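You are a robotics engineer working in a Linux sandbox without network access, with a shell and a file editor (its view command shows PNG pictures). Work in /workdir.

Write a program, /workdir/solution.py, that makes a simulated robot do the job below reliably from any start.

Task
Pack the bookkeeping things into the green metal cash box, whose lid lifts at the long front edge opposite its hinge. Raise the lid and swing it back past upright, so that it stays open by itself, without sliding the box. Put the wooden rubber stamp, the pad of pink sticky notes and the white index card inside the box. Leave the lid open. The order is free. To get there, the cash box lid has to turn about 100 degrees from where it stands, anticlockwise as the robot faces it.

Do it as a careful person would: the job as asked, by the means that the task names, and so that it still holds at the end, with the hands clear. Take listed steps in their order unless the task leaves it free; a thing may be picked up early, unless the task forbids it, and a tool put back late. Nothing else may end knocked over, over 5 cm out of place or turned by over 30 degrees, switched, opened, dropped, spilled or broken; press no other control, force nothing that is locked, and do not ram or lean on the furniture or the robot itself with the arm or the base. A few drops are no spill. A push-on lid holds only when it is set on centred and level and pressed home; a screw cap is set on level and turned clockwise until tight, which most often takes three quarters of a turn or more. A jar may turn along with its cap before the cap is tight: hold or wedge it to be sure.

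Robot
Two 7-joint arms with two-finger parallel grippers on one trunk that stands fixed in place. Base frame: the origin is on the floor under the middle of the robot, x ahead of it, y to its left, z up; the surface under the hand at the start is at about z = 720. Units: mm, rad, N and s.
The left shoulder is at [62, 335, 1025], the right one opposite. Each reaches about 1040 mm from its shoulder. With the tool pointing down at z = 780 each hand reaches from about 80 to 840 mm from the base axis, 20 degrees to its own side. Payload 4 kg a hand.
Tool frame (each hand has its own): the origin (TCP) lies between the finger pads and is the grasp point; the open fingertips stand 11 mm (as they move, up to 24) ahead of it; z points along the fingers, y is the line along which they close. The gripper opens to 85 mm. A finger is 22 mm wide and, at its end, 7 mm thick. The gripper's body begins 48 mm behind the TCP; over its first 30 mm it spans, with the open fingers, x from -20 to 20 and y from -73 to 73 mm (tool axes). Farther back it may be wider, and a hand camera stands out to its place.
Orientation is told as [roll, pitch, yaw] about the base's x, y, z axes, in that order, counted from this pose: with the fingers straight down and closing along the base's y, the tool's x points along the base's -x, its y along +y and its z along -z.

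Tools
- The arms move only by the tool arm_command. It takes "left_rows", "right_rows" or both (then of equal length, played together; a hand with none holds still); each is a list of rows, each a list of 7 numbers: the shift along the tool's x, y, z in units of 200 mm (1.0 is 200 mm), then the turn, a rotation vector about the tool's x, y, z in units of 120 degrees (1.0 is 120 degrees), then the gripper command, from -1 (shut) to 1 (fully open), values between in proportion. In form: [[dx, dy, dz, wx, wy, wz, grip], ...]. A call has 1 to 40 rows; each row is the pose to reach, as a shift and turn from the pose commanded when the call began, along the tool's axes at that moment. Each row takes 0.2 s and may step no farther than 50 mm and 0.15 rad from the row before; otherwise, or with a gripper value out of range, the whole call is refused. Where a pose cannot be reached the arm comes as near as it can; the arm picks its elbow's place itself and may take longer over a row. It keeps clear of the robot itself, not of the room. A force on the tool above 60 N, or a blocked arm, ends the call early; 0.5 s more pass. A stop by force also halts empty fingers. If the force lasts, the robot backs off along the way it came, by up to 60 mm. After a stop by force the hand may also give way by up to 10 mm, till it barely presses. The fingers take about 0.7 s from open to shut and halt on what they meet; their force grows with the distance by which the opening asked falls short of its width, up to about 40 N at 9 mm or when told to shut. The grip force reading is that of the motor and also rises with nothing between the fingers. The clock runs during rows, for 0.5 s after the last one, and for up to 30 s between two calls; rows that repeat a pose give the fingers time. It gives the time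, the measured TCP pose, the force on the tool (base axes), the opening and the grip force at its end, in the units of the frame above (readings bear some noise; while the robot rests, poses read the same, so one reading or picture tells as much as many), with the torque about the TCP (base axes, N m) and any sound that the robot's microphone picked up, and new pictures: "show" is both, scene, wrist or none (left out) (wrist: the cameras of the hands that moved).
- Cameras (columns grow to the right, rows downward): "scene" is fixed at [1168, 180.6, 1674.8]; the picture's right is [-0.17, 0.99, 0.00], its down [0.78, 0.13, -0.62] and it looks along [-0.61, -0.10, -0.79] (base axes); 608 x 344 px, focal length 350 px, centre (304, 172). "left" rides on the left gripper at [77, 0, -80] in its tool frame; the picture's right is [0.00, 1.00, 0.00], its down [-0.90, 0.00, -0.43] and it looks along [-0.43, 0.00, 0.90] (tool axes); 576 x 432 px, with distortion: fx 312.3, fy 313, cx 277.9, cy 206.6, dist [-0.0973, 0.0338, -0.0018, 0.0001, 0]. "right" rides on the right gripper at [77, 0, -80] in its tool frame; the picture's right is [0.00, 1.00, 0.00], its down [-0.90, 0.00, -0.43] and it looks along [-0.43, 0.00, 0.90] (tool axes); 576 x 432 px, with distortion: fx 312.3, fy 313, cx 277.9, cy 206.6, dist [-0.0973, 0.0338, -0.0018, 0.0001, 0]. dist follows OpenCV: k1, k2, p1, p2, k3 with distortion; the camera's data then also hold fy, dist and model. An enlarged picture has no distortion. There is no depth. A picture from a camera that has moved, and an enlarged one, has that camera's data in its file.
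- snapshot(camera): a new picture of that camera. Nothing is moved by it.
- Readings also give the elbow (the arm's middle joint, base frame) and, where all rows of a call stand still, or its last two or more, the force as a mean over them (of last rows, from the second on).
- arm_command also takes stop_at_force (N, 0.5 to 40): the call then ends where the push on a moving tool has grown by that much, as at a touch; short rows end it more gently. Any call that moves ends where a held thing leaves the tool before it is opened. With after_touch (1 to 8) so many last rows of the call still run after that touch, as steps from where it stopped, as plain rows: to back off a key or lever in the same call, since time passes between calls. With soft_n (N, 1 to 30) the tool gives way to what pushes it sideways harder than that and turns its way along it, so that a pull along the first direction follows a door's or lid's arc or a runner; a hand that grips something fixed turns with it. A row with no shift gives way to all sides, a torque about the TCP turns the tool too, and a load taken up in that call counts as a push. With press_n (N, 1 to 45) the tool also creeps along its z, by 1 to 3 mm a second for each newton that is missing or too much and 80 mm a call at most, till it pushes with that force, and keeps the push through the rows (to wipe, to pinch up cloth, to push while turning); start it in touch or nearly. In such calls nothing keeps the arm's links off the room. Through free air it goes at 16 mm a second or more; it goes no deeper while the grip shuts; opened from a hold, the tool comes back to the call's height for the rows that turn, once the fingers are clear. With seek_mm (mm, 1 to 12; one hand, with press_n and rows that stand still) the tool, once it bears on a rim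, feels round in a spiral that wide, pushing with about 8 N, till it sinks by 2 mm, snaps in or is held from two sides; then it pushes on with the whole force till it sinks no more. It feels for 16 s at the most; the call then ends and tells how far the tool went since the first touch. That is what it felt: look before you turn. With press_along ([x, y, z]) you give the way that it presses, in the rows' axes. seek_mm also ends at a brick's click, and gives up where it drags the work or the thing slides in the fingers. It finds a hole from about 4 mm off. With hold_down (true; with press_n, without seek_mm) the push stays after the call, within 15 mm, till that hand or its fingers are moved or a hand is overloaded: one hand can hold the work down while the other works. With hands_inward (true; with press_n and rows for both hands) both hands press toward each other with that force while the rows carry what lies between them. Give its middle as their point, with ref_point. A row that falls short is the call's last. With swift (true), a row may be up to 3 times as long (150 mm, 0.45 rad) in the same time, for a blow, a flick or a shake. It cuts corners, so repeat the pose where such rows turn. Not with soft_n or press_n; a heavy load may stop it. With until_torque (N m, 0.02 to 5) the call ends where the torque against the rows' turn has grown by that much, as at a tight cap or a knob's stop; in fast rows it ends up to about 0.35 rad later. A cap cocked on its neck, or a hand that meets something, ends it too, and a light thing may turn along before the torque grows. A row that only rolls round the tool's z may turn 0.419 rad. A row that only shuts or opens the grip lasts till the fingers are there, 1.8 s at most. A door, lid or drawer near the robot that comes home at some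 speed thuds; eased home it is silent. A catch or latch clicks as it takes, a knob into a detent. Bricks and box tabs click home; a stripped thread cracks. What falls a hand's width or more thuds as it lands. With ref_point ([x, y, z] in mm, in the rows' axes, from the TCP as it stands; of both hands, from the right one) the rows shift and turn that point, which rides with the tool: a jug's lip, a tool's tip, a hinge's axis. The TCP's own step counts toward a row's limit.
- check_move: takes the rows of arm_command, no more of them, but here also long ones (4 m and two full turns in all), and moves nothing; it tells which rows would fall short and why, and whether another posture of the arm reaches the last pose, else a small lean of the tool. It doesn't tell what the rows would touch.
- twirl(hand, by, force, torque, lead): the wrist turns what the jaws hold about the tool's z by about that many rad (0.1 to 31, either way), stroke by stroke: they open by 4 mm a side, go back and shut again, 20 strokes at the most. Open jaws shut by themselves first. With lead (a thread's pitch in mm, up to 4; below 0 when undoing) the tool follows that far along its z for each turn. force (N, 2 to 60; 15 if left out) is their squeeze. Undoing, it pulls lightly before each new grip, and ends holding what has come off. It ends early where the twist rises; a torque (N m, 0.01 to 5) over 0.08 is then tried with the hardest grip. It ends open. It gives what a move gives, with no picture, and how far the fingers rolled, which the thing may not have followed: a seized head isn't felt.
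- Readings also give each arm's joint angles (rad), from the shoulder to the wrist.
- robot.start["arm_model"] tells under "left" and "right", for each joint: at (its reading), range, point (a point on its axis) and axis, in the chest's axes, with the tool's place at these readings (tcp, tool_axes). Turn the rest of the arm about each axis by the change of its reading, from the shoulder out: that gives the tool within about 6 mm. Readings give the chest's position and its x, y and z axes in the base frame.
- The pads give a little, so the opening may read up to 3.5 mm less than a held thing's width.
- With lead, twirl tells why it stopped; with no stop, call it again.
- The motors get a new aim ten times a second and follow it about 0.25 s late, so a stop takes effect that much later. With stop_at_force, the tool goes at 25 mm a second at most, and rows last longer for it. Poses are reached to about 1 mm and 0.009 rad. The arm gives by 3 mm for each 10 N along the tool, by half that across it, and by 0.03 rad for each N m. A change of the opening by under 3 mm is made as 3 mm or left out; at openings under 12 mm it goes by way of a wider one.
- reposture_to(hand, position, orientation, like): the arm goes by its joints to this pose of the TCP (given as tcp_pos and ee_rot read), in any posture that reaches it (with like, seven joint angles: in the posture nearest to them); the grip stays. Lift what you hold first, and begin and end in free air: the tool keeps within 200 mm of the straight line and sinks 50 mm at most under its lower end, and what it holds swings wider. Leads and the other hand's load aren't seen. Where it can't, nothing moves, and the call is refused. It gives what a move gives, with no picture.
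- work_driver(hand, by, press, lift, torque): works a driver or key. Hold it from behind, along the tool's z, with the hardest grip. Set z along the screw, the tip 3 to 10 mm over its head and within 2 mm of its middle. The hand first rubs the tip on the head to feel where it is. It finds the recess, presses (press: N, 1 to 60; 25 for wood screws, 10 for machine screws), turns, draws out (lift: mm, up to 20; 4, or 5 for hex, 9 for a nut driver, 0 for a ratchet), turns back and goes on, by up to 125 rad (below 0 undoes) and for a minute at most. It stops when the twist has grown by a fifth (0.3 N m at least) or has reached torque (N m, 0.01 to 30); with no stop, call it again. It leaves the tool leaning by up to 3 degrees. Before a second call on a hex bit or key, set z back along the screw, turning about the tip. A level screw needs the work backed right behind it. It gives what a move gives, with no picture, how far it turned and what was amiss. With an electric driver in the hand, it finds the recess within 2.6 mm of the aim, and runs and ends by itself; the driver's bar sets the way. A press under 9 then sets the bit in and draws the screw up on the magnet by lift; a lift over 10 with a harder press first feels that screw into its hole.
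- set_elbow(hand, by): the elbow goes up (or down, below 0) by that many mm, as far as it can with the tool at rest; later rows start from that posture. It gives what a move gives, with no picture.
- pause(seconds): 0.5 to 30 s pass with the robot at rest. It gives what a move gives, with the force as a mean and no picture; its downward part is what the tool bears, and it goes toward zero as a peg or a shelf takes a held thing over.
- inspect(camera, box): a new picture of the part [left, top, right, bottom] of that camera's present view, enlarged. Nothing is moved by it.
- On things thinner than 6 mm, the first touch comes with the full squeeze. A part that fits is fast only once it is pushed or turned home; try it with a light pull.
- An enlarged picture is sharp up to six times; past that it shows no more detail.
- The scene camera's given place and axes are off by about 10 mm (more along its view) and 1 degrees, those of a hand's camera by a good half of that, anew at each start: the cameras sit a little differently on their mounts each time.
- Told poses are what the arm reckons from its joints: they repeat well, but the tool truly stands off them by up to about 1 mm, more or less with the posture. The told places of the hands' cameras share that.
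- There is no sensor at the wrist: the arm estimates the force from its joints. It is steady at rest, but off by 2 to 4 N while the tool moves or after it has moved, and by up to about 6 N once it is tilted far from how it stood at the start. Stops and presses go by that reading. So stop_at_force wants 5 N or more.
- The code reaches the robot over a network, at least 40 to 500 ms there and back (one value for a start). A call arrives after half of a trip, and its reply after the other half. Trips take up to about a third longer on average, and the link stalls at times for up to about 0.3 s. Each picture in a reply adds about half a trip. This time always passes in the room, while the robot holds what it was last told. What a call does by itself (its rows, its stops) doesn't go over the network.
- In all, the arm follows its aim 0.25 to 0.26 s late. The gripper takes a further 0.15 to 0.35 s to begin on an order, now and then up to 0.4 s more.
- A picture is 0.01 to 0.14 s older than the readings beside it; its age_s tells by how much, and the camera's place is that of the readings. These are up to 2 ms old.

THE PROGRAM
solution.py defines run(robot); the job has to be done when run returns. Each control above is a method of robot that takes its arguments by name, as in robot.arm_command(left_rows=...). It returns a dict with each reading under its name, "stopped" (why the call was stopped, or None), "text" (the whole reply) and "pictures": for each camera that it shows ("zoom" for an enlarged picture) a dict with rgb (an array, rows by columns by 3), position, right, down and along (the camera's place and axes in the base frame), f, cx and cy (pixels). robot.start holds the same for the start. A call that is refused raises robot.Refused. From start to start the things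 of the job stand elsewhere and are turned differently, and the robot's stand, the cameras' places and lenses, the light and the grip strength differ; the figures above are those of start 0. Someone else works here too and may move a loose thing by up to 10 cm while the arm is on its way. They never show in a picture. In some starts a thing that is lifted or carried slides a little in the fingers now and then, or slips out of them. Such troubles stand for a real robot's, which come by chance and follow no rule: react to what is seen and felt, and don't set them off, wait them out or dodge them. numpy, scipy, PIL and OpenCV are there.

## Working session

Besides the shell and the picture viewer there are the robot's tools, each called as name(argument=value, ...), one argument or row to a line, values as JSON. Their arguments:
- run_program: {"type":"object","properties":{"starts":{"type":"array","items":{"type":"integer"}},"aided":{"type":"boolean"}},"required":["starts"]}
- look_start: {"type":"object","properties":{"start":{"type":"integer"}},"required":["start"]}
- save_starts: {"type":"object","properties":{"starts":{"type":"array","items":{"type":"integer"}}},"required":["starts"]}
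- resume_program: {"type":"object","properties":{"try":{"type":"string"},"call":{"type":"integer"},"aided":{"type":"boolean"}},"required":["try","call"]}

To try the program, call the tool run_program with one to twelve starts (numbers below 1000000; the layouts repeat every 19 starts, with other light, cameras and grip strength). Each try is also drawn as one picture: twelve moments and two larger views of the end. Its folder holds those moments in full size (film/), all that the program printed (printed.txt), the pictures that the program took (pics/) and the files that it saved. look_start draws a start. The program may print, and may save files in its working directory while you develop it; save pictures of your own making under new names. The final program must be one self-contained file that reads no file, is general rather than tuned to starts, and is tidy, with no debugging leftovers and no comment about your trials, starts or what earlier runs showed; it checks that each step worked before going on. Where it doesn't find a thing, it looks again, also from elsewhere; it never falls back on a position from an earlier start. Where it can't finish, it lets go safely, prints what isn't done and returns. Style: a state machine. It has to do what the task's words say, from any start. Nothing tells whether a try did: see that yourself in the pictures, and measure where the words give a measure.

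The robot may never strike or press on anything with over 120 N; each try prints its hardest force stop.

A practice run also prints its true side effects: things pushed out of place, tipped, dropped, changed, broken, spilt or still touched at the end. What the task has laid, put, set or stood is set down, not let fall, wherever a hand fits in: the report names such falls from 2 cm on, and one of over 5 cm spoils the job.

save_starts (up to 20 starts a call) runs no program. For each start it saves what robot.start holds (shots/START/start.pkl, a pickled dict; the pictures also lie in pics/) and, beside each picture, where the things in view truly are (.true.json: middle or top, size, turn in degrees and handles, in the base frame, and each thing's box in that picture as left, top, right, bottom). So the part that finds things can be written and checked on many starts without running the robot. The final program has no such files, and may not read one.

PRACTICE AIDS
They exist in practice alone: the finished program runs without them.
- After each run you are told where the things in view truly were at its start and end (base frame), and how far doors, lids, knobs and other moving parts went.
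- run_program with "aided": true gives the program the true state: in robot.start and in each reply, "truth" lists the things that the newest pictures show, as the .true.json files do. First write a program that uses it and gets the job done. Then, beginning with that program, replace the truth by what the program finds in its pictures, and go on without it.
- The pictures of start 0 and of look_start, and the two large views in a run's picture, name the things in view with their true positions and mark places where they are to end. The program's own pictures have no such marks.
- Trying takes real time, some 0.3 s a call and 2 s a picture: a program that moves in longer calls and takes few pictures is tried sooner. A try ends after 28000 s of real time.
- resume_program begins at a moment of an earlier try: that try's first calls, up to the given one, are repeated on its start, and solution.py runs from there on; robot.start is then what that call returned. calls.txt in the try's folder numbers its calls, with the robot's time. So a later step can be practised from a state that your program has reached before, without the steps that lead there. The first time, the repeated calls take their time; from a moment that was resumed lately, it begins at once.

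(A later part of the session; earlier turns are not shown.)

```bash
cd /workdir && cat src/p3_arm.py && cat src/p4_plans.py
```

```text
# ---------------------------------------------------------------- moving

WRIST_BACK, WRIST_REACH = 310.0, (270.0, 720.0)
LOWEST_TWIST = {"left": radians(-250), "right": radians(-110)}
TOUCH_FORCE = 7


class Trouble(Exception):
    """A step did not go as planned."""


class Arm:
    """One arm with its gripper and its camera."""

    def __init__(self, robot, side):
        self.robot, self.side, self.reading = robot, side, robot.start
        self.shoulder = np.add(robot.start["chest position"], robot.start["arm_model"][side]["point"][1])
        self.asked_opening = OPEN
        self.mount_error = None

    def read(self, name):
        return self.reading[f"{self.side}_{name}"]

    @property
    def pose(self):
        return Pose(self.read("tcp_pos"), Rotation.from_euler("xyz", self.read("ee_rot")).as_matrix() @ FINGERS_DOWN)

    def spare_reach(self, pose):
        distance = np.linalg.norm(pose.backed(WRIST_BACK).place - self.shoulder)
        return min(distance - WRIST_REACH[0], WRIST_REACH[1] - distance)

    def twist(self, pose):
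        return swing_and_twist(pose.axes, LOWEST_TWIST[self.side])[1]

    def blend(self, start, goal, share):
        """A pose between two others, with the wrist turned the way round that it can go."""
        swings, twists = zip(*(swing_and_twist(pose.axes, LOWEST_TWIST[self.side]) for pose in (start, goal)))
        place, swing, twist = (a + (b - a) * share for a, b in ((start.place, goal.place), swings, twists))
        return Pose(place, turned(swing) @ attitude(twist))

    def line(self, start, goal, step=40.0):
        quarters = [self.blend(start, goal, share) for share in np.linspace(0, 1, 5)]
        turn = sum(map(angle_between, quarters, quarters[1:]))
        count = int(max(np.linalg.norm(goal.place - start.place) / step, turn / 0.12)) + 1
        return [self.blend(start, goal, k / count) for k in range(1, count + 1)]

    def row(self, pose, opening):
        move = self.pose.inverse() * pose
        return np.r_[move.place / 200, turn_of(move.axes) / radians(120), 2 * opening / OPEN - 1].tolist()

    def reaches(self, poses):
        """Whether the robot expects the arm to get through poses from its present posture."""
        rows = np.array([self.row(pose, OPEN) for pose in poses[::-1][::len(poses) // 40 + 1][::-1]])
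        for before, turn in zip(rows[:, 3:6], rows[1:, 3:6]):
            past_half_a_turn = np.linalg.norm(turn - before) > 1.5
            turn -= 3 * unit(turn) if past_half_a_turn else 0
        return "would fall short" not in self.robot.check_move(**{f"{self.side}_rows": rows.tolist()})["text"]

    def play(self, poses, openings=None, **options):
        """Runs through poses, a row each. Gives the reason if the arm stopped on the way."""
        waiting = list(zip(poses, itertools.repeat(self.asked_opening) if openings is None else openings))
        while waiting:
            rows = []
            for pose, opening in waiting[:40]:
                if rows and angle_between(self.pose, pose) > 2.6:
                    break
                rows.append(self.row(pose, opening))
                self.asked_opening = opening
            self.reading = self.robot.arm_command(**{f"{self.side}_rows": rows}, **options)
            if self.reading["stopped"]:
                return self.reading["stopped"]
            waiting = waiting[len(rows):]
        return None

    def miss(self, goal):
        return max(np.linalg.norm(goal.place - self.pose.place), 150 * angle_between(self.pose, goal))

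    def follow(self, poses, openings=None):
        """Moves through free air and makes sure of arriving."""
        stopped = self.play(poses, openings)
        if not stopped and 1.5 < self.miss(poses[-1]) < 25:
            stopped = self.play(self.line(self.pose, poses[-1]))
        if stopped:
            raise Trouble(f"the {self.side} arm stopped: {stopped}")
        if self.miss(poses[-1]) > 5:
            raise Trouble(f"the {self.side} arm fell short")

    def go(self, goal, step=40.0):
        self.follow(self.line(self.pose, goal, step))

    def feel(self, goal, step=4.0):
        """Creeps toward a pose. Tells whether something stopped the hand."""
        return bool(self.play(self.line(self.pose, goal, step), stop_at_force=TOUCH_FORCE))

    def open_to(self, opening):
        self.play([self.pose] * 3, [opening] * 3)

    def reposture(self, goal, posture):
        orientation = Rotation.from_matrix(goal.axes @ FINGERS_DOWN).as_euler("xyz")
        self.reading = self.robot.reposture_to(hand=self.side, position=goal.place.tolist(),
                                               orientation=orientation.tolist(), like=list(posture))

    def unflip_shoulder(self):
        """Of the two shoulder postures that give a pose, takes the one with room to swing toward the box."""
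        first, second, third, *others = self.read("joint angles")
        if abs(first) > np.pi / 2:
            self.reposture(self.pose, [wrapped(first + np.pi), -second, wrapped(third + np.pi), *others])

    def look(self):
        """A view from the hand. Until it has worked, the camera is first trued up on the open fingers."""
        picture = self.robot.snapshot(camera=self.side)["pictures"][self.side]
        opening = self.read("opening")
        if self.mount_error is None and opening > OPEN - 1:
            self.mount_error = fit_mount(picture, opening)
        return View(picture, np.zeros(6) if self.mount_error is None else self.mount_error, opening)


# ---------------------------------------------------------------- keeping clear

WALL_BLOCKS = [corners((side * 76, side * 84), (-125, 125), (0, BOX_RIM)) for side in (-1, 1)] \
    + [corners((-84, 84), (side * 117, side * 125), (0, BOX_RIM)) for side in (-1, 1)]
LID_BLOCKS = [corners((-91, 84), (-125, 125), (54, 83)), corners((-6, 6), (-52, 52), (83, 100))]
LID_STAYS = radians(92)


def hand_balls(opening):
    """The hand and its wrist as balls in the tool frame: rows of x, y, z and radius."""
    tip, half = fingertip(opening), opening / 2
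    finger = [(x, half + 3.5, tip - back, 4) for x in (-7, 0, 7) for back in (4, 12)] \
        + [(x, half + 7, tip - back, 7) for x in (-5, 5) for back in (21, 32)] \
        + [(0, half + 16, tip - 52, 17), (0, half / 2 + 35, tip - 72, 19), (0, 54, -88, 20)]
    body = [(0, 0, -90, 40), (-33, 0, -100, 22), (82, 0, -90, 33), (55, 25, -190, 28), (55, -25, -190, 28)] \
        + [(0, 0, z, 47) for z in range(-130, -320, -45)]
    return np.vstack([finger, np.multiply(finger, (1, -1, 1, 1)), body])


def thing_balls(name, pose):
    """Points all over a thing at a pose, as balls without a size."""
    points = np.vstack([corners(*(np.linspace(low, high, 2 + int((high - low) / 12))
                                  for low, high in zip(part.min(0), part.max(0)))) for part in SHAPES[name]])
    return np.c_[pose.out(points), np.zeros(len(points))]


def middle_of(name, pose):
    points = np.vstack(SHAPES[name])
    return pose.out((points.min(0) + points.max(0)) / 2)


@dataclass
class Scene:
    """What has been seen of the box, the table's edge and the things."""
    box: Pose = None
    lid_angle: float = 0.0
    edge: Pose = None
    things: dict = field(default_factory=dict)

    def without(self, name):
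        return replace(self, things={other: pose for other, pose in self.things.items() if other != name})

    def in_box(self, point):
        return self.lid_angle > LID_STAYS and bool((np.abs(self.box.into(point)[:2]) < BOX_HALF - 12).all())

    def ground(self, point):
        """The height at which things rest at a place."""
        return TABLE + BOX_FLOOR * self.in_box(point)

    def holds(self, name):
        """Whether a thing was last seen in the box."""
        return name in self.things and self.in_box(middle_of(name, self.things[name]))

    def room(self, balls, poses=(Pose((0, 0, 0), np.eye(3)),)):
        """The least gap between balls, carried through poses, and whatever stands on the table."""
        blocks = [(pose, part) for name, pose in self.things.items() if name != CARD for part in SHAPES[name]]
        if self.box is not None:
            blocks += [(self.box, part) for part in WALL_BLOCKS]
            blocks += [(lid_pose(self.box, self.lid_angle), part) for part in LID_BLOCKS]
        centres = np.stack([pose.out(balls[:, :3]) for pose in poses])
        least = np.inf
        for pose, part in blocks:
            local = pose.into(centres)
            gaps = np.maximum(part.min(0) - local, local - part.max(0))
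            distances = np.linalg.norm(np.maximum(gaps, 0), axis=-1) + np.minimum(gaps.max(-1), 0)
            least = min(least, (distances - balls[:, 3]).min())
        return least

    def inside_edge(self, points):
        return -self.edge.into(points)[..., 0]

    def ways(self, arm, goal):
        """Chains of poses from the hand to a goal: straight, round the lid's left end, and ever higher."""
        start = arm.pose
        yield [start, goal]
        bends = [[]]
        if self.box is not None:
            for aside, behind in itertools.product((195, 215, 240, 270), (215, 270)):
                front, back = self.box.out([(20, aside, 0), (behind, aside, 0)])
                bends += [[back], [back, front], [front, back], [front]]
        for lift, spots in itertools.product(range(0, 330, 20), bends):
            z = max(start.place[2], goal.place[2]) + lift
            places = np.array([at_height(place, z) for place in (start.place, *spots, goal.place)])
            covered = np.r_[0, np.cumsum(np.linalg.norm(np.diff(places, axis=0), axis=1) + 1)]
            yield [start, *(Pose(place, arm.blend(start, goal, share).axes)
                            for place, share in zip(places, covered / covered[-1])), goal]

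    def route(self, arm, goal, balls, load=None):
        """Row poses of the first way to a goal that is free, within reach, and keeps a load over the table.

        The load is a point in the tool frame. No margin is asked for that the two ends do not have.
        """
        def margins(poses):
            lowest = min((pose.out(balls[:, :3])[:, 2] - balls[:, 3]).min() for pose in poses)
            inside = np.inf if load is None else self.inside_edge(np.array([pose.out(load) for pose in poses])).min()
            return np.array([self.room(balls, poses), lowest - TABLE, min(map(arm.spare_reach, poses)), inside])

        for wanted in ((13, 8, 0, 60), (8, 6, 0, 40), (3, 3, -15, 10)):
            needed = np.minimum(wanted, margins([arm.pose, goal]) - 3)
            chains = (chain for chain in self.ways(arm, goal) if (margins(chain) >= needed).all())
            routes = ([pose for leg in zip(chain, chain[1:]) for pose in arm.line(*leg, 30)] for chain in chains)
            for poses in itertools.islice((poses for poses in routes if (margins(poses) >= needed).all()), 0, 60, 6):
                if arm.reaches(poses):
                    return poses
        raise Trouble(f"there is no free way for the {arm.side} hand")
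# ---------------------------------------------------------------- planning

CLOSE_LOOK, WIDE_LOOK = 130.0, 260.0
GRIP_WIDTH = {PAD: 2 * PAD_HALF, STAMP: 2 * KNOB_RADIUS, CARD: 2.0}
WIDE_OPENING = {PAD: OPEN, STAMP: 60.0, CARD: 70.0}
SLOTS = {PAD: (20, 30), STAMP: (-45, 75)}
OVER_TABLE, OVER_RIM = 16.0, BOX_RIM + 14
DRAG_OPENING, PINCH_OPENING = 16.0, 30.0
CARD_INSIDE_EDGE, PINCH_RUN = 12.0, 80.0
CARRY_TILT = radians(62)


def strain(arm, scene, balls, poses):
    """What it costs that poses come near to things or to the end of the reach; infinite if too near."""
    reach = min(map(arm.spare_reach, poses))
    room = scene.room(balls, poses) if reach > 0 else 0
    return max(0, 18 - room) * 1.5 + max(0, 15 - reach) / 2 if room > 3 else np.inf


def twisting(arm, pose):
    """What it costs to twist an upright left hand to a pose; infinite beyond the wrist's range."""
    twist = arm.twist(pose)
    within = radians(-150) < twist - bearing(pose.backed(WRIST_BACK).place - arm.shoulder) < radians(100)
    return 1.5 * abs(twist - arm.twist(arm.pose)) if within else np.inf


def ranked(options):
    """Those of (cost, choice) that are possible, the cheapest first."""
    return sorted((option for option in options if option[0] < np.inf), key=lambda option: option[0])


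def cheapest(options, what, allowed=lambda choice: True):
    for _, choice in ranked(options):
        if allowed(choice):
            return choice
    raise Trouble(f"there is no room to {what}")


def viewpoints(arm, scene, spot, distance, fruitless):
    """Poses from which the left hand's camera sees a spot, best turned away from those that showed nothing."""
    away = bearing(spot - arm.shoulder)
    camera = CAMERA_MOUNT.place
    sight = [(*(camera + ((0, 0, distance) - camera) * share), 8) for share in np.linspace(0.2, 0.65, 7)]
    balls = np.vstack([hand_balls(OPEN), sight])
    for twist, lean in itertools.product(radians(np.arange(-135, 91, 45)), radians([0, 12, 24, 36])):
        pose = Pose(spot, attitude(away + twist, lean, away)).backed(distance)
        slant = 1 + (pose.axes @ CAMERA_MOUNT.axes)[2, 2]
        repeats = sum(angle_between(pose, other) < 1 for other in fruitless)
        yield strain(arm, scene, balls, [pose]) + twisting(arm, pose) + 30 * slant + 15 * repeats, pose


def grasps(arm, scene, name):
    """Poses in which the left hand closes on the pad's sides or on the stamp's knob."""
    thing, others = scene.things[name], scene.without(name)
    tip = fingertip(GRIP_WIDTH[name])
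    if name == PAD:
        point, twists = thing.place, yaw_of(thing) + radians(np.arange(0, 360, 90))
    elif thing.axes[2, 2] > 0.9:
        point, twists = thing.out((0, 0, KNOB_HEIGHT)), radians(np.arange(0, 360, 22.5))
    else:
        point, twists = thing.out((0, 0, KNOB_HEIGHT - 6)), bearing(thing.axes[:, 2]) + radians([0, 180])
    for twist, lean in itertools.product(twists, radians([0, -12, 12, -24, 24, -36, 36])):
        pose = Pose(point, attitude(twist, lean, twist)).backed(tip - 8 if name == PAD else 6)
        lowest = pose.out([(-11, 0, tip), (11, 0, tip)])[:, 2].min()
        pose = pose.shifted(UP * max(0, scene.ground(point) + 1.2 - lowest))
        way_in = [pose.backed(distance) for distance in (0, 30, 60, 90)]
        yield strain(arm, others, hand_balls(WIDE_OPENING[name]), way_in) + twisting(arm, pose) + 30 * abs(lean), pose


def best_set_down(arm, scene, name, grip, spots, limit=np.inf):
    """(cost, pose) in which the left hand sets a thing down as it rested before, at one of (cost, spot, yaws)."""
    rested, others = scene.things[name], scene.without(name)
    balls = np.vstack([hand_balls(WIDE_OPENING[name]), thing_balls(name, grip)])
    best = (np.inf, None)
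    for cost, spot, yaws in sorted(spots, key=lambda option: option[0]):
        if cost >= min(limit, best[0]):
            break
        for yaw in yaws:
            thing = Pose((0, 0, 0), yawed(yaw - yaw_of(rested)) @ rested.axes)
            place = spot - level(middle_of(name, thing)) + UP * (rested.place[2] - scene.ground(rested.place))
            pose = thing.shifted(place) * grip.inverse()
            total = cost + twisting(arm, pose)
            if total < best[0]:
                total += strain(arm, others, balls, [pose.shifted(UP * z) for z in (0, 22, 45, OVER_RIM)])
                best = min(best, (total, pose), key=lambda option: option[0])
    return best


def best_grasp(arm, scene, name, spots):
    """The grasp that costs least together with setting the thing down."""
    least, choice = np.inf, None
    for cost, pose in ranked(grasps(arm, scene, name)):
        if cost < least - 2:
            cost += best_set_down(arm, scene, name, pose.inverse() * scene.things[name], spots, least - cost)[0]
            if cost < least:
                least, choice = cost, pose
    return cheapest([(least, choice)], f"take the {name} and set it down")


def porches(arm, scene, name, grip, hover):
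    """Low poses beside the box's left end, from which a thing rises to cross the rim to a pose over the box."""
    balls = np.vstack([hand_balls(GRIP_WIDTH[name]), thing_balls(name, grip)])
    axes = hover.axes
    if name == CARD:
        axes = turned(scene.box.axes[:, 0] * (CARRY_TILT - np.arcsin(-axes[2, 2]))) @ axes
    height = OVER_TABLE - (thing_balls(name, grip)[:, :3] @ axes[2]).min()
    for x, y in itertools.product((0, 20, 40), range(160, 260, 10)):
        pose = Pose(scene.box.out((x, y, height)), axes)
        yield strain(arm, scene.without(name), balls, [pose, pose.shifted(OVER_RIM * UP)]) + y / 5 + x / 20, pose


def box_spots(scene, name):
    """Places on the box's floor, best near a thing's slot and off the card."""
    yaws = yaw_of(scene.box) + radians(np.arange(0, 360, 90))
    for x, y in itertools.product(range(-50, 51, 10), range(-80, 101, 10)):
        spot = scene.box.out((x, y, BOX_FLOOR))
        on_card = scene.holds(CARD) and (np.abs(scene.things[CARD].into(spot)[:2]) < CARD_HALF + 32).all()
        yield np.hypot(*np.subtract((x, y), SLOTS[name])) / 4 + 25 * on_card, spot, yaws


def parking_spots(scene, view):
    """Bare places on the table that the lid leaves free, best off the ways of the card and to the box."""
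    opened = replace(scene, lid_angle=LID_OPEN)
    for x, y in itertools.product(range(-20, 400, 20), range(0, 300, 20)):
        spot = scene.box.out((x, y, 0))
        space = min(opened.room(np.array([[*spot + z * UP, 0] for z in (30, 200)])), scene.inside_edge(spot) + 10)
        if space > 75 and is_bare(view, spot, 52):
            from_card = scene.box.into(scene.things[CARD].place)[:2] - (x, y) if CARD in scene.things else (np.inf, 0)
            near_card = max(0, 170 - np.hypot(from_card[0], max(0, from_card[1])))
            yield max(0, 110 - space) / 3 + y / 40 + near_card / 3, spot, radians(np.arange(0, 360, 45))


def hinders_lid(arm, scene, name):
    """Whether the open lid would touch a thing or be in the way of taking it."""
    if name not in scene.things:
        return False
    opened = replace(scene, lid_angle=LID_OPEN)
    now, then = (min(cost for cost, _ in grasps(arm, case, name)) for case in (scene, opened))
    return then > now + 8 or replace(opened, things={}).room(thing_balls(name, scene.things[name])) < 12


def lid_hand(box, angle, radius, height, pitch, opening, lean):
    """The right hand with its lower fingertip at a radius and a height in the lid's own frame."""
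    lid = lid_pose(box, angle)
    axes = lid.axes @ turned([0, pitch, 0]) @ np.array([[0, 0, 1], [1, 0, 0], [0, 1, 0]]) @ turned([0, lean, 0])
    return Pose(lid.out(HINGE + (-radius, 0, height)) - axes @ (0, -opening / 2, fingertip(opening)), axes)


def lid_stroke(box, radius):
    """Poses and openings that lift the tab on the lower finger, then lead the lid between both fingers."""
    for degrees in range(0, 100, 3):
        opening = np.interp(degrees, (50, 65, 85), (70, 56, 42))
        yield lid_hand(box, radians(degrees), np.interp(degrees, (42, 63), (radius, 147)),
                       np.interp(degrees, (0, 42, 63, 80, 100), (0, -1, -12, -4, 0)),
                       radians(np.interp(degrees, (0, 30, 60, 100), (15, 25, 25, -12))),
                       opening, radians(np.interp(degrees, (50, 100), (12, 0)))), opening
    for opening in np.linspace(42, 80, 10):
        yield lid_hand(box, radians(99), 147, 0, radians(-12), opening, 0), opening


def card_strokes(arm, scene, longest):
    """Pairs of poses between which the fingertips, resting on the card, draw it toward the table's edge."""
    card, outward = scene.things[CARD].place, scene.edge.axes[:, 0]
    length = np.clip(scene.inside_edge(card) - CARD_INSIDE_EDGE, 0, longest)
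    away = bearing(card - arm.shoulder)
    for lean in radians([8, 16, 24, 32, 40]):
        axes = attitude(away, lean, away)
        start = Pose(card - 18 * outward - axes @ (-11, 0, fingertip(DRAG_OPENING)) + 1.5 * UP, axes)
        poses = [start.shifted(outward * run + UP * z) for run in np.linspace(0, length, 5) for z in (0, 60)]
        yield strain(arm, scene, hand_balls(DRAG_OPENING), poses) + 10 * lean, (start, poses[-2])


def hinders_card(arm, scene, name):
    """Whether a thing on the table stands in the way of the card or of the hand that draws it."""
    if name not in scene.things or scene.holds(name):
        return False
    card, only = scene.things[CARD], Scene(things={name: scene.things[name]})
    runs = np.linspace(0, scene.inside_edge(card.place), 12)
    way = [Pose(scene.edge.axes[:, 0] * run + 4 * UP, np.eye(3)) for run in runs]
    with_it, clear = (min(cost for cost, _ in card_strokes(arm, case, np.inf)) for case in (scene, scene.without(name)))
    return only.room(thing_balls(CARD, card), way) < 8 or with_it > clear + 12


def pinches_at(arm, scene, slant):
    """Level poses, at a slant to the table's edge, in which the fingers close on the overhanging card's faces."""
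    card, edge, tip = scene.things[CARD], scene.edge, fingertip(0)
    face = corners(np.linspace(-10, 10, 6), (0,), tip - np.linspace(1.5, 31.5, 11))
    toward = yaw_of(edge) + np.pi + slant
    for offset in range(-50, 51, 4):
        tips = edge.out((9 + 11 * abs(np.sin(slant)), edge.into(card.place)[1] + offset, 2))
        pose = Pose(tips, attitude(toward - np.pi / 2, np.pi / 2, toward)).backed(tip)
        covered = (np.abs(card.into(pose.out(face))[:, :2]) < CARD_HALF - 1).all(1).mean()
        from_trunk = np.linalg.norm(level(pose.backed(PINCH_RUN + WRIST_BACK).place - arm.shoulder))
        reach = min(arm.spare_reach(pose), arm.spare_reach(pose.backed(PINCH_RUN)), from_trunk - 170)
        if covered > 0.25 and reach > 0:
            yield 40 * max(0, 0.7 - covered) + abs(pose.into(card.place)[0]) / 5 + max(0, 80 - reach) / 10, pose


def card_pinches(arm, scene):
    """The best pinch at each slant, at a cost that includes laying the card down."""
    for slant in radians(np.arange(-45, 36, 5)):
        for cost, pose in ranked(pinches_at(arm, scene, slant))[:1]:
            for later, _ in ranked(card_lay_downs(arm, scene, pose.inverse() * scene.things[CARD]))[:1]:
                yield cost + later / 2 + 6 * abs(slant), pose


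def card_lay_downs(arm, scene, grip):
    """Poses and openings that stand the card's far edge on the box's floor and let its near edge down."""
    box, tip = scene.box, fingertip(0)
    holding = np.vstack([hand_balls(0), thing_balls(CARD, grip)])
    card = grip.out(SHAPES[CARD][0])
    square = wrapped(np.arctan2(grip.axes[0, 0], grip.axes[2, 0]), np.pi / 2)
    for swing, x, tilt in itertools.product([square, *radians([0, 10, 20, 30])], (-10, 0, 10, 20), radians([38, 44, 50])):
        toward = yaw_of(box) - np.pi / 2 + swing
        level_axes, axes = (attitude(toward - np.pi / 2, np.pi / 2 - angle, toward) for angle in (0, tilt))
        spread = card @ level_axes.T @ box.axes
        flat = Pose(box.out((x - spread[:, 0].mean(), -105 - spread[:, 1].min(), BOX_FLOOR + 3 - spread[:, 2].mean())),
                    level_axes)
        far_corner = card[card[:, 2].argmax()]
        touch = Pose(flat.out(far_corner) - axes @ far_corner, axes)
        cost = strain(arm, scene, holding, [touch.shifted(UP * z) for z in (0, 30, OVER_RIM)])
        cost += 15 * abs(swing) + 15 * abs(swing - square) + 15 * tilt + abs(x) / 10
        for rest in (14, 24) if cost < np.inf else ():
            last = at_height(flat.out((0, 0, card[:, 2].min() - 10)), TABLE + BOX_FLOOR + rest)
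            openings = np.linspace(0, WIDE_OPENING[CARD], 13)
            steps = [(Pose(tips - axes @ (0, -np.sign(axes[2, 1]) * opening / 2, fingertip(opening)), axes), opening)
                     for tips, opening in zip(np.linspace(touch.out((0, 0, tip)), last, 13), openings)]
            yield cost + rest / 2 + max(strain(arm, scene, hand_balls(opening), [pose])
                                        for pose, opening in steps[3::3]), steps
```

```bash
cd /workdir && cat src/p5_job.py
```

```text
# ---------------------------------------------------------------- the job

ORDER = (PAD, CARD, STAMP)
MOST_TRIES = 6
SWEEP = [(520, 60), (700, 160), (800, 320), (720, -60), (880, 120), (420, -60)]
UPRIGHT_POSTURE = (0.3, 0.4, 0.2, 1.55, -0.1, 1.25, 1.5)
LEVEL_POSTURE = (-0.7, 0.9, 0.2, 1.85, 1.5, -1.7, 1.15)


class Packer:
    """The state machine. Each state does one step, checks it, and gives the next state."""

    def __init__(self, robot):
        self.robot = robot
        self.left, self.right = Arm(robot, "left"), Arm(robot, "right")
        self.scene = Scene()
        self.tries = Counter()
        self.thing = None
        self.grip = None
        self.parking = None
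        self.fallen = set()
        self.hand_is_level = False

    def run(self):
        state = self.choose
        while state:
            try:
                state = state()
            except (Trouble, self.robot.Refused) as trouble:
                print(f"{state.__name__}: {trouble}")
                state = self.recover if self.may_try("recover", 5 * MOST_TRIES) else self.report

    # ---- states

    def choose(self):
        scene = self.scene
        self.parking = None
        if scene.box is None:
            return self.find_box if self.may_try("box") else self.report
        if scene.edge is None:
            return self.survey if self.may_try("survey") else self.report
        if scene.lid_angle < LID_STAYS:
            for self.thing in (STAMP, PAD):
                if hinders_lid(self.left, scene, self.thing) and self.may_try(("park", self.thing)):
                    return self.find_parking
            return self.open_lid if self.may_try("lid") else self.finish
        for self.thing in ORDER:
            if not self.is_packed(self.thing) and self.may_try(self.thing):
                return self.locate
        return self.review if self.may_try("review", 3) else self.finish

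    def find_box(self):
        """Finds the box from afar, then measures it from right above."""
        right, scene = self.right, self.scene
        for arm in (self.left, right):
            arm.unflip_shoulder()
        rough = next(filter(None, map(see_box, self.views_for_box())), None)
        if rough is None:
            raise Trouble("the box was not found")
        box = rough[0]
        right.go(Pose(box.out((0, 0, 300)), attitude(yaw_of(box) + radians(170))))
        seen = see_box(right.look())
        if seen is None:
            raise Trouble("the box is not where it seemed to be")
        scene.box, scene.lid_angle = seen
        self.watch_box()
        return self.choose

    def survey(self):
        """Finds the things that may be in the lid's way, and the table's edge."""
        scene = self.scene
        spot = scene.box.out((190, 110, 0))
        self.travel(self.left, Pose(spot + UP * (140 + 30 * self.tries["survey"]), attitude(yaw_of(scene.box) + np.pi)))
        view = self.left.look()
        for name in (PAD, STAMP):
            seen = see_thing(view, name, spot, 400)
            if seen:
                scene.things[name] = seen[0]
            else:
                self.find(name)
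        rough = see_table_edge(view, spot) or see_table_edge(self.scene_view(), spot)
        if rough is not None:
            spot = rough.out((0, -150, 0))
            scene.edge = see_table_edge(self.look_at(spot, WIDE_LOOK), spot)
        if scene.edge is None:
            raise Trouble("the table's edge was not found")
        return self.choose

    def find_parking(self):
        scene = self.scene
        if CARD not in scene.things:
            self.find(CARD)
        for spot in scene.box.out([(300, 130, 0), (40, 215, 0)]):
            view = self.look_at(spot, WIDE_LOOK)
            self.parking = (self.parking or []) + list(parking_spots(scene.without(self.thing), view))
        if not self.parking:
            raise Trouble(f"there is no bare place for the {self.thing}")
        return self.locate

    def open_lid(self):
        right, scene = self.right, self.scene
        self.travel(self.left, self.resting_pose())
        self.travel(right, Pose(scene.box.out((-80, 0, 135)), attitude(yaw_of(scene.box) + np.pi / 2)))
        quality, box, _ = track_box(right.look(), scene.box, 0.0)
        if quality < 0.4:
            self.travel(right, self.watching_pose())
            scene.box = None
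            raise Trouble("the box has moved")
        scene.box = box
        radius = 172.5 - wrapped(1.5 * (self.tries["lid"] - 1), 9)
        before, under = (lid_hand(box, 0, r, -12, radians(15), 70, radians(12)) for r in (200, radius))
        right.go(right.pose.shifted(60 * UP))
        right.open_to(70)
        right.go(before.shifted(150 * UP))
        right.go(before)
        right.go(under, 8)
        stopped = right.play(*zip(*lid_stroke(box, radius)))
        right.play(right.line(right.pose, right.pose.backed(52)))
        scene.lid_angle = LID_OPEN
        if stopped:
            raise Trouble(f"the lid did not follow: {stopped}")
        self.watch_box()
        return self.choose

    def locate(self):
        if not self.find(self.thing):
            raise Trouble(f"the {self.thing} was not found")
        if self.is_packed(self.thing):
            return self.choose
        return self.slide_card if self.thing == CARD else self.grasp

    def grasp(self):
        """Closes in on the pad or the stamp, looking again on the way, and lifts it."""
        left, scene, name = self.left, self.scene, self.thing
        goal = best_grasp(left, scene, name, self.spots())
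        for distance in (90,) if scene.holds(name) else (90, 45):
            before = scene.things[name]
            self.travel(left, goal.backed(distance))
            seen = see_thing(self.masked(left.look(), name), name, before.place, 100, scene.ground(before.place))
            if not seen or np.linalg.norm(seen[0].place - before.place) > 15:
                raise Trouble(f"the {name} is not where it was")
            scene.things[name] = seen[0]
            goal = cheapest(((angle_between(goal, pose), pose) for _, pose in ranked(grasps(left, scene, name))),
                            f"take the {name}")
        left.open_to(WIDE_OPENING[name])
        left.go(goal.backed(min(distance, 70) - 15))
        if left.feel(goal):
            raise Trouble(f"a finger met something beside the {name}")
        left.open_to(0)
        if not self.still_holds():
            raise Trouble(f"the fingers did not close on the {name}")
        self.grip = goal.inverse() * scene.things[name]
        left.go(left.pose.shifted(OVER_TABLE * UP), 8)
        return self.set_down

    def set_down(self):
        """Lowers the pad or the stamp till it rests, in the box or on a parking spot, and lets go."""
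        left, scene, name = self.left, self.scene, self.thing
        goal = cheapest([best_set_down(left, scene, name, self.grip, self.spots())], f"set the {name} down")
        if self.parking or scene.in_box(left.pose.place):
            self.travel(left, goal.shifted(OVER_TABLE * UP))
        else:
            self.carry_to_box(goal.shifted(OVER_RIM * UP))
        if not left.feel(goal.shifted(12 * UP), 5):
            left.feel(goal.shifted(-10 * UP), 2)
        self.check_hold()
        if left.pose.place[2] - goal.place[2] > 25:
            raise Trouble(f"the {name} met something on its way down")
        scene.things[name] = goal * self.grip
        self.grip = None
        self.fallen.discard(name)
        left.open_to(WIDE_OPENING[name])
        left.go(left.pose.shifted(OVER_RIM * UP), 20)
        return self.check

    def slide_card(self):
        """Draws the card under the fingertips, stroke by stroke, till nearly half of it overhangs."""
        left, scene = self.left, self.scene
        for name in (STAMP, PAD):
            if hinders_card(left, scene, name) and self.may_try(("park", name)):
                self.thing = name
                return self.find_parking
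        for _ in range(10):
            if scene.inside_edge(scene.things[CARD].place) < CARD_INSIDE_EDGE + 5:
                return self.pinch_card
            start, end = cheapest(card_strokes(left, scene, 110), "slide the card")
            self.travel(left, start.shifted(50 * UP))
            if not self.see_card_stays():
                raise Trouble("the card is not where it was")
            left.open_to(DRAG_OPENING)
            left.go(start.shifted(8 * UP))
            if not left.feel(start.shifted(-16 * UP), 2):
                raise Trouble("the fingers did not touch the card")
            end = Pose(at_height(end.place, left.pose.place[2]), end.axes)
            left.play(left.line(left.pose, end, 3), press_n=14, press_along=(-UP @ end.axes).tolist())
            left.play(left.line(left.pose, left.pose.shifted(50 * UP), 10))
            scene.things[CARD] = scene.things[CARD].shifted(0.9 * level(end.place - start.place))
            if not self.find(CARD):
                raise Trouble("the card is lost from sight")
        raise Trouble("the card does not slide to the edge")

    def pinch_card(self):
        """Takes the overhanging card by its faces and brings it in over the table."""
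        def way_in(pose):
            return [pose.backed(PINCH_RUN).shifted(120 * UP), pose.backed(PINCH_RUN), pose]

        left, scene = self.left, self.scene
        self.level_hand()
        goal = cheapest(card_pinches(left, scene), "take the card", lambda pose: left.reaches(way_in(pose)))
        left.open_to(PINCH_OPENING)
        for pose in way_in(goal)[:2]:
            left.go(pose)
        met_something = left.feel(goal)
        if not met_something:
            left.open_to(0)
        if not self.still_holds():
            left.open_to(PINCH_OPENING)
            for pose in way_in(goal)[1::-1]:
                left.go(pose, 20)
            raise Trouble("a finger met something beside the card" if met_something else "the fingers missed the card")
        self.grip = left.pose.inverse() * scene.things[CARD]
        left.go(goal.shifted(22 * UP), 8)
        tilted = turned(-goal.axes[:, 0] * radians(25)) @ goal.axes
        left.go(Pose(goal.place + 80 * UP - 60 * scene.edge.axes[:, 0], tilted), 20)
        return self.lay_card

    def lay_card(self):
        """Stands the card's far edge on the box's floor and lets its near edge down on the lower finger."""
        left, scene = self.left, self.scene
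        touch = cheapest(card_lay_downs(left, scene, self.grip), "lay the card down")[0][0]
        self.carry_to_box(touch.shifted(OVER_RIM * UP))
        view = self.right.look()
        view.hide([left.pose.out(part) for part in finger_shape(0)], 4)
        seen = track_held_card(view, left.pose * self.grip)
        if seen is not None:
            self.grip = left.pose.inverse() * seen
        steps = cheapest(card_lay_downs(left, scene, self.grip), "lay the card down")
        touch = steps[0][0]
        left.go(touch.shifted(OVER_RIM * UP))
        left.feel(touch, 5)
        self.check_hold()
        if left.pose.place[2] - touch.place[2] > 15:
            raise Trouble("the card met something on its way down")
        laid = scene.box.into((touch * self.grip).place)
        scene.things[CARD] = Pose(scene.box.out((*laid[:2], BOX_FLOOR)), scene.box.axes)
        self.grip = None
        left.follow(*zip(*steps))
        left.go(left.pose.backed(25).shifted(10 * UP), 10)
        left.go(left.pose.shifted(OVER_RIM * UP), 20)
        self.stand_hand_up()
        return self.check

    def check(self):
        if not self.find(self.thing):
            raise Trouble(f"the {self.thing} is not where it was left")
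        return self.choose

    def review(self):
        """Looks once more at all that should be in the box, and at the lid."""
        scene = self.scene
        view = self.look_at(scene.box.place, WIDE_LOOK)
        for name in ORDER:
            if scene.holds(name) and see_colour_in_box(view, name, scene.box) is None:
                self.find(name)
        self.travel(self.left, self.resting_pose())
        self.watch_box()
        return self.choose if self.undone() else self.finish

    def recover(self):
        """Backs off from a step that failed. What is still held is put down; else the work is chosen anew."""
        left, scene, name = self.left, self.scene, self.thing
        left.reading = self.right.reading = self.robot.pause(seconds=1)
        if self.grip is not None and self.still_holds():
            if not self.may_try(("put", name), 3):
                return self.put_back
            left.play(left.line(left.pose, left.pose.shifted(30 * UP), 15))
            self.watch_box()
            return self.lay_card if name == CARD else self.set_down
        slipped = self.grip is not None
        if slipped:
            scene.things[name] = flat_pose((*middle_of(name, left.pose * self.grip)[:2], 0), TABLE)
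            self.fallen.add(name)
            self.grip = None
        if left.pose.place[2] < TABLE + 130:
            if left.read("opening") > DRAG_OPENING + 5 and name != CARD:
                left.open_to(WIDE_OPENING[name])
            left.play(left.line(left.pose, left.pose.shifted(90 * UP), 20))
        self.stand_hand_up()
        if scene.box is not None:
            self.watch_box()
        return self.check if slipped else self.choose

    def put_back(self):
        """Sets what cannot be packed down where it was taken from."""
        left, scene, name = self.left, self.scene, self.thing
        goal = scene.things[name] * self.grip.inverse()
        self.travel(left, goal.shifted(OVER_RIM * UP))
        left.feel(goal)
        self.grip = None
        left.open_to(PINCH_OPENING if name == CARD else WIDE_OPENING[name])
        left.go(left.pose.backed(PINCH_RUN), 20)
        self.stand_hand_up()
        return self.choose

    def finish(self):
        self.travel(self.left, self.resting_pose())
        self.travel(self.right, self.watching_pose())
        return self.report

    def report(self):
        if self.grip is not None:
            self.left.feel(self.left.pose.shifted(-300 * UP), 5)
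            self.left.open_to(WIDE_OPENING[self.thing])
            self.left.play(self.left.line(self.left.pose, self.left.pose.shifted(OVER_RIM * UP)))
        undone = self.undone()
        print("Not done: " + "; ".join(undone) if undone else "The lid is open and all three things are in the box.")
        return None

    # ---- keeping track

    def may_try(self, what, most=MOST_TRIES):
        self.tries[what] += 1
        return self.tries[what] <= most

    def is_packed(self, name):
        """A thing that fell into the box is still to be set in its place, if the fingers can take it there."""
        return self.scene.holds(name) and (name == CARD or name not in self.fallen)

    def undone(self):
        lid = ["the lid is not open"] if self.scene.lid_angle < LID_STAYS else []
        return lid + [f"the {name} was not seen in the box" for name in ORDER if not self.scene.holds(name)]

    def spots(self):
        return self.parking or list(box_spots(self.scene, self.thing))

    def still_holds(self):
        opening = self.left.read("opening")
        return opening > 1 and abs(opening - GRIP_WIDTH[self.thing]) < 8

    def check_hold(self):
        if not self.still_holds():
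            raise Trouble(f"the {self.thing} has slipped out")

    # ---- getting about

    def watching_pose(self):
        toward = yaw_of(self.scene.box) + radians(35)
        return Pose(self.scene.box.place - 280 * heading(toward) + 250 * UP, attitude(toward, radians(68), toward))

    def resting_pose(self):
        return Pose(self.left.shoulder + (440, -70, -20), attitude(radians(-90)))

    def travel(self, arm, goal):
        """Takes a hand to a pose, clear of all that is known: with what it holds, or else opening on the way."""
        name = self.thing
        if arm is self.left and self.grip is not None:
            balls = np.vstack([hand_balls(GRIP_WIDTH[name]), thing_balls(name, self.grip)])
            arm.follow(self.scene.without(name).route(arm, goal, balls, middle_of(name, self.grip)))
            self.check_hold()
        elif arm.miss(goal) > 3 or arm.asked_opening != OPEN:
            poses = self.scene.route(arm, goal, hand_balls(OPEN))
            poses += poses[-1:] * (0 if arm.asked_opening == OPEN else 3)
            arm.follow(poses, [OPEN] * len(poses))

    def carry_to_box(self, hover):
        """Carries a thing low over the table to the box's left end, and only there lifts it over the rim."""
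        left, scene = self.left, self.scene
        if not scene.in_box(left.pose.place):
            for _, porch in ranked(porches(left, scene, self.thing, self.grip, hover))[:1]:
                self.travel(left, porch)
        if self.watch_box():
            raise Trouble("the box has moved")
        self.travel(left, hover)

    def level_hand(self):
        """Brings the left arm into the posture in which its fingers lie level and point at the table."""
        toward = radians(-45)
        self.travel(self.left, self.resting_pose())
        self.left.reposture(Pose(self.left.shoulder + (540, 95, -25), attitude(toward - np.pi / 2, np.pi / 2, toward)),
                            LEVEL_POSTURE)
        self.hand_is_level = True

    def stand_hand_up(self):
        """Brings a level left hand back into the arm's upright posture, high beside the table."""
        if self.hand_is_level:
            left, rest = self.left, self.resting_pose()
            self.travel(left, Pose(rest.place + (100, 0, 0), left.pose.axes))
            left.reposture(rest, UPRIGHT_POSTURE)
            self.hand_is_level = False

    # ---- looking

    def scene_view(self):
        return View(self.robot.snapshot(camera="scene")["pictures"]["scene"])

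    def views_for_box(self):
        yield self.right.look()
        yield self.scene_view()
        yield self.left.look()
        for spot in ((480, -200), (600, -350), (600, -50)):
            self.right.go(Pose(at_height(spot, TABLE + 330), attitude(np.pi)))
            yield self.right.look()

    def watch_box(self):
        """Measures the box and its lid from where the right hand waits. Tells whether they have changed."""
        scene = self.scene
        self.travel(self.right, self.watching_pose())
        view = self.right.look()
        view.hide([self.left.pose.out(corners((-50, 115), (-75, 75), (25, -320)))])
        quality, box, lid_angle = max((track_box(view, scene.box, angle) for angle in (0.0, LID_OPEN)),
                                      key=lambda fit: fit[0])
        if quality < 0.33:
            box, lid_angle = see_box(view) or (scene.box, scene.lid_angle)
        moved, swung = np.linalg.norm(box.place - scene.box.place) > 10, abs(lid_angle - scene.lid_angle) > 0.5
        scene.box, scene.lid_angle = box if moved else scene.box, lid_angle
        return moved or swung

    def look_at(self, spot, distance, fruitless=()):
        self.travel(self.left, cheapest(viewpoints(self.left, self.scene, spot, distance, fruitless), "look"))
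        return self.left.look()

    def masked(self, view, name):
        """The view without the parts in which the lid or another thing may cover a thing."""
        scene = self.scene
        lid = lid_pose(scene.box, scene.lid_angle)
        view.hide([lid.out(part) for part in LID_SHAPE])
        view.hide([pose.out(part) for other, pose in scene.things.items() for part in SHAPES[other]
                   if other != name and (name == CARD or other == STAMP)])
        return view

    def see_card_stays(self):
        card = self.scene.things[CARD]
        seen = see_thing(self.masked(self.left.look(), CARD), CARD, card.place, 30)
        return bool(seen) and np.linalg.norm(seen[0].place - card.place) < 10

    def guesses(self, name):
        """Places where a thing may be: where it was, what the scene camera shows, and what wider looks show."""
        scene = self.scene
        last = scene.things.pop(name, None)
        wide = [at_height(spot, TABLE) for spot in SWEEP]
        if scene.lid_angle > LID_STAYS:
            wide.insert(0, scene.box.place)
        if last is not None:
            yield last.place
            wide.insert(0, last.place)
        for pose in see_thing(self.scene_view(), name, at_height((680, 130), TABLE), 330)[:2]:
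            yield pose.place
        for spot in wide:
            view = self.look_at(spot, WIDE_LOOK)
            seen = see_thing(view, name, spot, 220)[:2] or filter(None, [see_colour_in_box(view, name, scene.box)])
            for pose in seen:
                yield pose.place

    def find(self, name):
        """Tries each guess with a close look, and notes the thing's pose. Tells whether it was found."""
        scene, fruitless = self.scene, []
        for guess in self.guesses(name):
            for _ in range(2):
                spot = at_height(guess, TABLE + (40 if name == STAMP else 0))
                view = self.masked(self.look_at(spot, CLOSE_LOOK, fruitless), name)
                seen = see_thing(view, name, guess, 110, scene.ground(guess))
                if not seen or np.linalg.norm(level(seen[0].place - guess)) < 50:
                    break
                guess = seen[0].place
            pose = seen[0] if seen else see_colour_in_box(view, name, scene.box)
            if pose is None and scene.in_box(guess):
                pose = see_colour_in_box(self.look_at(scene.box.place, WIDE_LOOK), name, scene.box)
            if pose is not None:
                scene.things[name] = pose
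                if name == CARD and not scene.holds(CARD):
                    self.refine_edge(view, pose.place)
                return True
            fruitless.append(view.tool)
        return False

    def refine_edge(self, view, near):
        """Takes the table's edge from the view that showed the card, so that both share their errors."""
        edge = see_table_edge(view, near)
        if edge is not None and abs(self.scene.inside_edge(edge.place)) < 12 \
                and abs(wrapped(yaw_of(edge) - yaw_of(self.scene.edge))) < radians(3):
            self.scene.edge = edge


def run(robot):
    Packer(robot).run()
```

```bash
cd /workdir && cat src/dev.py ed.py off.py rv.py t16.py sm.py lg.py; ls
```

```text
# ======== development harness
import time as _time, traceback as _tb, pickle as _pk
np.set_printoptions(precision=1, suppress=True, linewidth=220)
_log = None
def LOG(*a):
    print(*a, file=_log, flush=True)
class _Spy:
    def __init__(s, r):
        s.r = r; s.start = r.start; s.Refused = r.Refused; s.n = 0; s.truth = {}
    def __getattr__(s, name):
        def call(**kw):
            s.n += 1
            try: o = getattr(s.r, name)(**kw)
            except s.r.Refused as e:
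                LOG(f'  #{s.n} {name} REFUSED {e}'); raise
            for t in o.get('truth') or []: s.truth[t['name']] = t
            if name == 'snapshot':
                LOG(f'  #{s.n} snap {kw["camera"]}', [(t['name'][:10], t['centre'], t.get('yaw', t.get('now')), t.get('tilt')) for t in o.get('truth') or [] if 'centre' in t and t['name'][:4] in ('cash', 'inde', 'rubb', 'stic')])
                _pk.dump(dict(pic={k: v for k, v in o['pictures'][kw['camera']].items() if k != 'rgb'}, P=_state(), w=None if kw['camera'] == 'scene' else getattr(_P, kw['camera']).read('opening')), open(f'v{s.n:03d}.pkl', 'wb'))
                return o
            if name == 'check_move':
                if 'would fall short' in o['text']: LOG(f'  #{s.n} check stop', o['text'][:260].replace('\n', ' '))
                return o
            h = kw.get('hand') or ('right' if 'right_rows' in kw else 'left')
            extra = [x[:160] for x in o['text'].split('\n') if x and not x.startswith(('left', 'right', 'time', 'chest', 'stopped'))]
            LOG(f'  #{s.n} {name[:4]} {h[0]} n={len(kw.get(h + "_rows", []))}', *[k[:7] for k in kw if k in ('stop_at_force', 'press_n')], 't', o['time'], o[h + '_tcp_pos'], 'F', o[h + '_contact_force'], 'w', o[h + '_opening'], o[h + '_grasp_force'], 'q', np.round(o[h + '_joint angles'], 2).tolist(), o['stopped'] or '', extra or '')
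            return o
        return call
def _pp(p): return None if p is None else (p.place, p.axes)
def _state():
    s = _P.scene
    return dict(box=_pp(s.box), lid=s.lid_angle, edge=_pp(s.edge), things={k: _pp(v) for k, v in s.things.items()}, mount={'left': _P.left.mount_error, 'right': _P.right.mount_error}, left=_pp(_P.left.pose), grip=_pp(_P.grip), thing=_P.thing)
def _show(p): return None if p is None else np.r_[p.place, np.degrees(yaw_of(p))]
def _wrap_state(name):
    f = getattr(Packer, name)
    def g(self):
        s = self.scene
        LOG('STATE', name, self.thing, '| box', _show(s.box), round(np.degrees(s.lid_angle), 1), 'edge', _show(s.edge), {k[:6]: _show(v) for k, v in s.things.items()})
        try: return f(self)
        except Trouble as e:
            LOG('TROUBLE', name, e); raise
    g.__name__ = name
    setattr(Packer, name, g)
for _n in 'find_box survey find_parking open_lid locate grasp set_down slide_card pinch_card lay_card check review recover put_back finish report'.split(): _wrap_state(_n)
def _wrap_see(name):
    f = globals()[name]
    def g(*a, **k):
        r = f(*a, **k)
        if name == 'fit_mount': out = None if r is None else np.r_[r[:3], np.degrees(r[3:])]
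        elif name in ('see_card', 'see_solid'): out = [(round(float(q), 2), _show(p), round(float(p.axes[2, 2]), 1)) for q, p in r]
        elif name == 'track_box': out = (round(float(r[0]), 2), _show(r[1]), round(float(np.degrees(r[2])), 1))
        elif name == 'track_held_card': out = None if r is None else _show(a[1].inverse() * r)
        else: out = _show(r)
        LOG('     ', name, a[1] if name in ('see_solid', 'see_colour_in_box') else '', out)
        return r
    globals()[name] = g
for _n in 'fit_mount see_card see_solid track_box see_table_edge track_held_card see_colour_in_box'.split(): _wrap_see(_n)
_route = Scene.route
def _r(self, arm, goal, balls, load=None):
    t = _time.process_time(); poses = _route(self, arm, goal, balls, load)
    if load is not None:
        pts = np.array([p.out(load) for p in [arm.pose] + poses])
        LOG('      carry', _P.thing, 'len', round(np.linalg.norm(np.diff(pts, axis=0), axis=1).sum()), 'z', pts[0, 2].round() - 720, pts[:, 2].max().round() - 720, pts[-1, 2].round() - 720, 'inside', self.inside_edge(pts).min().round(), 'twist', np.degrees([arm.twist(arm.pose), arm.twist(goal)]).round(), 'cpu', round(_time.process_time() - t, 1))
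    return poses
Scene.route = _r
def run(robot):
    global _log, _P
    _log = open('log.txt', 'w')
    _P = Packer(_Spy(robot))
    try: _P.run()
    except Exception:
        LOG(_tb.format_exc()); raise
    LOG('END cpu', _time.process_time(), dict(_P.tries))
V,A,P,J,B,D='src/p2_vision.py','src/p3_arm.py','src/p4_plans.py','src/p5_job.py','src/p1_base.py','src/dev.py'
def sub(f,a,b):
    s=open(f).read(); assert s.count(a)==1,(f,s.count(a),a); open(f,'w').write(s.replace(a,b))
from rv import *
class R:
    def __init__(s,n): s.start=pickle.load(open(f'/workdir/shots/{n%19}/start.pkl','rb'))
def arm_at(s,pose=None):
    a=Arm(R(s),'left')
    if pose is not None:
        a.reading=dict(a.reading); a.reading['left_tcp_pos']=pose.place; a.reading['left_ee_rot']=Rotation.from_matrix(pose.axes@FINGERS_DOWN).as_euler('xyz')
    return a
def show(p): return np.r_[p.place,np.degrees(yaw_of(p))]
import glob,os,pickle,time,sys
exec(''.join(open(f'/workdir/src/{n}.py').read()+'\n' for n in('p1_base','p2_vision','p3_arm','p4_plans')))
from pm import mont,lab
np.set_printoptions(precision=1,suppress=True,linewidth=220)
def snaps(run,s):
    d=f'/workdir/runs/{run}_start{s}'
    pk=sorted(glob.glob(d+'/v*.pkl'),key=lambda f:int(os.path.basename(f)[1:-4])); pn=sorted((f for f in glob.glob(d+'/pics/*.png') if not os.path.basename(f).startswith('000')),key=lambda f:int(os.path.basename(f).split('_')[0]))
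    return {int(os.path.basename(a)[1:-4]):(a,b) for a,b in zip(pk,pn)}
def load_view(run,s,n):
    a,b=snaps(run,s)[n]; d=pickle.load(open(a,'rb')); d['pic']['rgb']=cv2.imread(b)[...,::-1].copy(); cam=b.split('_')[-1][:-4]
    P=d['P']; f=lambda p:None if p is None else Pose(*p)
    sc=Scene(f(P['box']),P['lid'],f(P['edge']),{k:f(v) for k,v in P['things'].items()})
    e=P['mount'].get(cam); v=View(d['pic'],np.zeros(6) if e is None else e,d['w']); v.d=d; v.cam=cam
    return v,sc
def draw(v,parts,im=None,col=(255,0,0)):
    im=v.rgb.copy() if im is None else im
    w,n=outline(v,parts)
    for p in w@v.pixels(np.vstack(parts)): cv2.circle(im,tuple(np.round(p).astype(int).tolist()),1,col,-1)
    return im
if __name__=='__main__' and sys.argv[0].endswith('rv.py'):
    cols=int(sys.argv[1]); ims=[]
    for a in sys.argv[2:]:
        run,s,ns=a.split(':')
        for n in ns.split(','): ims.append(lab(load_view(run,s,int(n))[0].rgb,f'{s}#{n}'))
    mont(ims,cols,'a',min(1,1800/cols/576))
from rv import *
ims=[]
import random
random.seed(1)
C=[]
for d in sorted(glob.glob('runs/019_*')+glob.glob('runs/020_*')):
    run,s=os.path.basename(d).split('_start')
    ns=[n for n,(a,b) in snaps(run,s).items() if 'right' in b]
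    for n in ns:
        v,sc=load_view(run,s,n)
        if sc.box is None or abs(v.tool.axes[2,2])>.6: continue
        v.hide([Pose(*v.d['P']['left']).out(corners((-50, 115), (-75, 75), (25, -320)))])
        r=[]
        for ang in (0,LID_OPEN):
            sh=lambda x:box_shape(flat_pose(x,TABLE),ang)
            val,sup,vis=fit_shape(v,'green',sh,(*sc.box.place[:2],yaw_of(sc.box)),(10,10,.1))
            r+=[sup,overlap(v,v.masks['green'],sh(val)),np.linalg.norm(val[:2]-sc.box.place[:2])]
        lid=v.silhouette(box_shape(sc.box,LID_OPEN))&~v.silhouette(box_shape(sc.box,0))&v.clear
        C.append((run,s,n,sc.lid_angle>1,*np.round(r,2).tolist(),round(float(v.masks['green'][lid].mean()),2)))
op=[c for c in C if c[3]]; cl=[c for c in C if not c[3]]
for c in sorted(op,key=lambda c:c[7]*c[8])[:8]: print(c)
print(np.percentile([c[4:] for c in op],[0,50,100],axis=0).round(2).tolist()); print(np.percentile([c[4:] for c in cl],[0,50,100],axis=0).round(2).tolist())
for c in sorted(op,key=lambda c:c[7]*c[8])[:40:7]:
    v,sc=load_view(*c[:3]); im=v.rgb.copy(); im[v.masks['green']]=im[v.masks['green']]//2+np.array([0,0,120],np.uint8); ims.append(lab(draw(v,box_shape(sc.box,LID_OPEN),im),str(c[1:3])))
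mont(ims,3,'a',1)
import sys,glob,re
for run in sys.argv[1].split(','):
  for d in sorted(glob.glob(f'/workdir/runs/{run}_start*'),key=lambda d:int(d.split('start')[1])):
    L=open(d+'/log.txt').read().split('\n'); print('==',d.split('/')[-1],L[-2][:150]); n=0;st=''
    for l in L:
        m=re.match(r'  #(\d+)',l)
        if m: n=int(m[1])
        if l.startswith('STATE'): st=' '.join(l.split('|')[0].split()[1:3])
        if l.startswith('TROUBLE') or re.search(r'see_\w+ .*(\[\]|None)$',l) and 'survey' not in st or 'REFUSED' in l or 'heard' in l or 'check stop' in l or re.search('(track_held_card|fit_mount) +None',l) or ('carry' in l and len(sys.argv)>2): print('  ',n,st,'|',re.sub(r'\s+',' ',l)[:130] if 'heard' not in l else 'heard'+l.split('heard')[1][:30])
import sys,re
run,s=sys.argv[1:3]; a=int(sys.argv[3]) if len(sys.argv)>3 else 0; b=int(sys.argv[4]) if len(sys.argv)>4 else 99999
mode=sys.argv[5] if len(sys.argv)>5 else ''
n=0; last={}; lastS={}
for l in open(f'/workdir/runs/{run}_start{s}/log.txt'):
    l=re.sub(r'array\((\[.*?\])\)',r'\1',l.rstrip()); l=re.sub(r'\s+',' ',l).replace('[ ','[').replace(', ',',').replace(' ,',',').replace('.0,',',').replace('.0]',']').replace('. ',' ').replace('.,',',')
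    for x,y in(('cash box l','lid'),('rubber stamp','stamp'),('rubber sta','stamp'),('sticky notes','pad'),('sticky not','pad'),('index card','card'),('cash box','box'),("'",''),('; the commanded pose is now the measured one','')): l=l.replace(x,y)
    m=re.match(r' #(\d+) (\w+)',l)
    if m:
        n=int(m[1])
        if m[2]=='snap':
            items=re.findall(r'\((\w+),(.*?)\)',l); l=l[:l.index('[')] if '[' in l else l
            for k,v in items:
                if last.get(k)!=v: l+=f' T:{k} {v}'; last[k]=v
        else:
            if 'q' not in mode: l=re.sub(r' q \[.*?\]','',l)
            l=re.sub(r' t [\d.]+','',l)
            if 's' in mode and 'stop' not in l: continue
    if l.startswith('STATE') and 'v' not in mode: l=l.split('|')[0]
    if a<=n<=b: print(l[:240])
__pycache__
ba.py
build.sh
cal.pkl
cam.py
e1.py
e2.py
e3.py
e4.py
e5.py
ed.py
evp.py
final.py
fm.py
kin.py
lg.py
lg.sh
lib.py
m.py
mont.py
off.py
pics
pm.py
runs
rv.py
shots
sm.py
solution.py
src
start0
t1.py
t10.py
t11.py
t12.py
t13.py
t14.py
t15.py
t16.py
t2.py
t3.py
t4.py
t5.py
t6.py
t7.py
t8.py
t9.py
tr.py
tv.py
view
```

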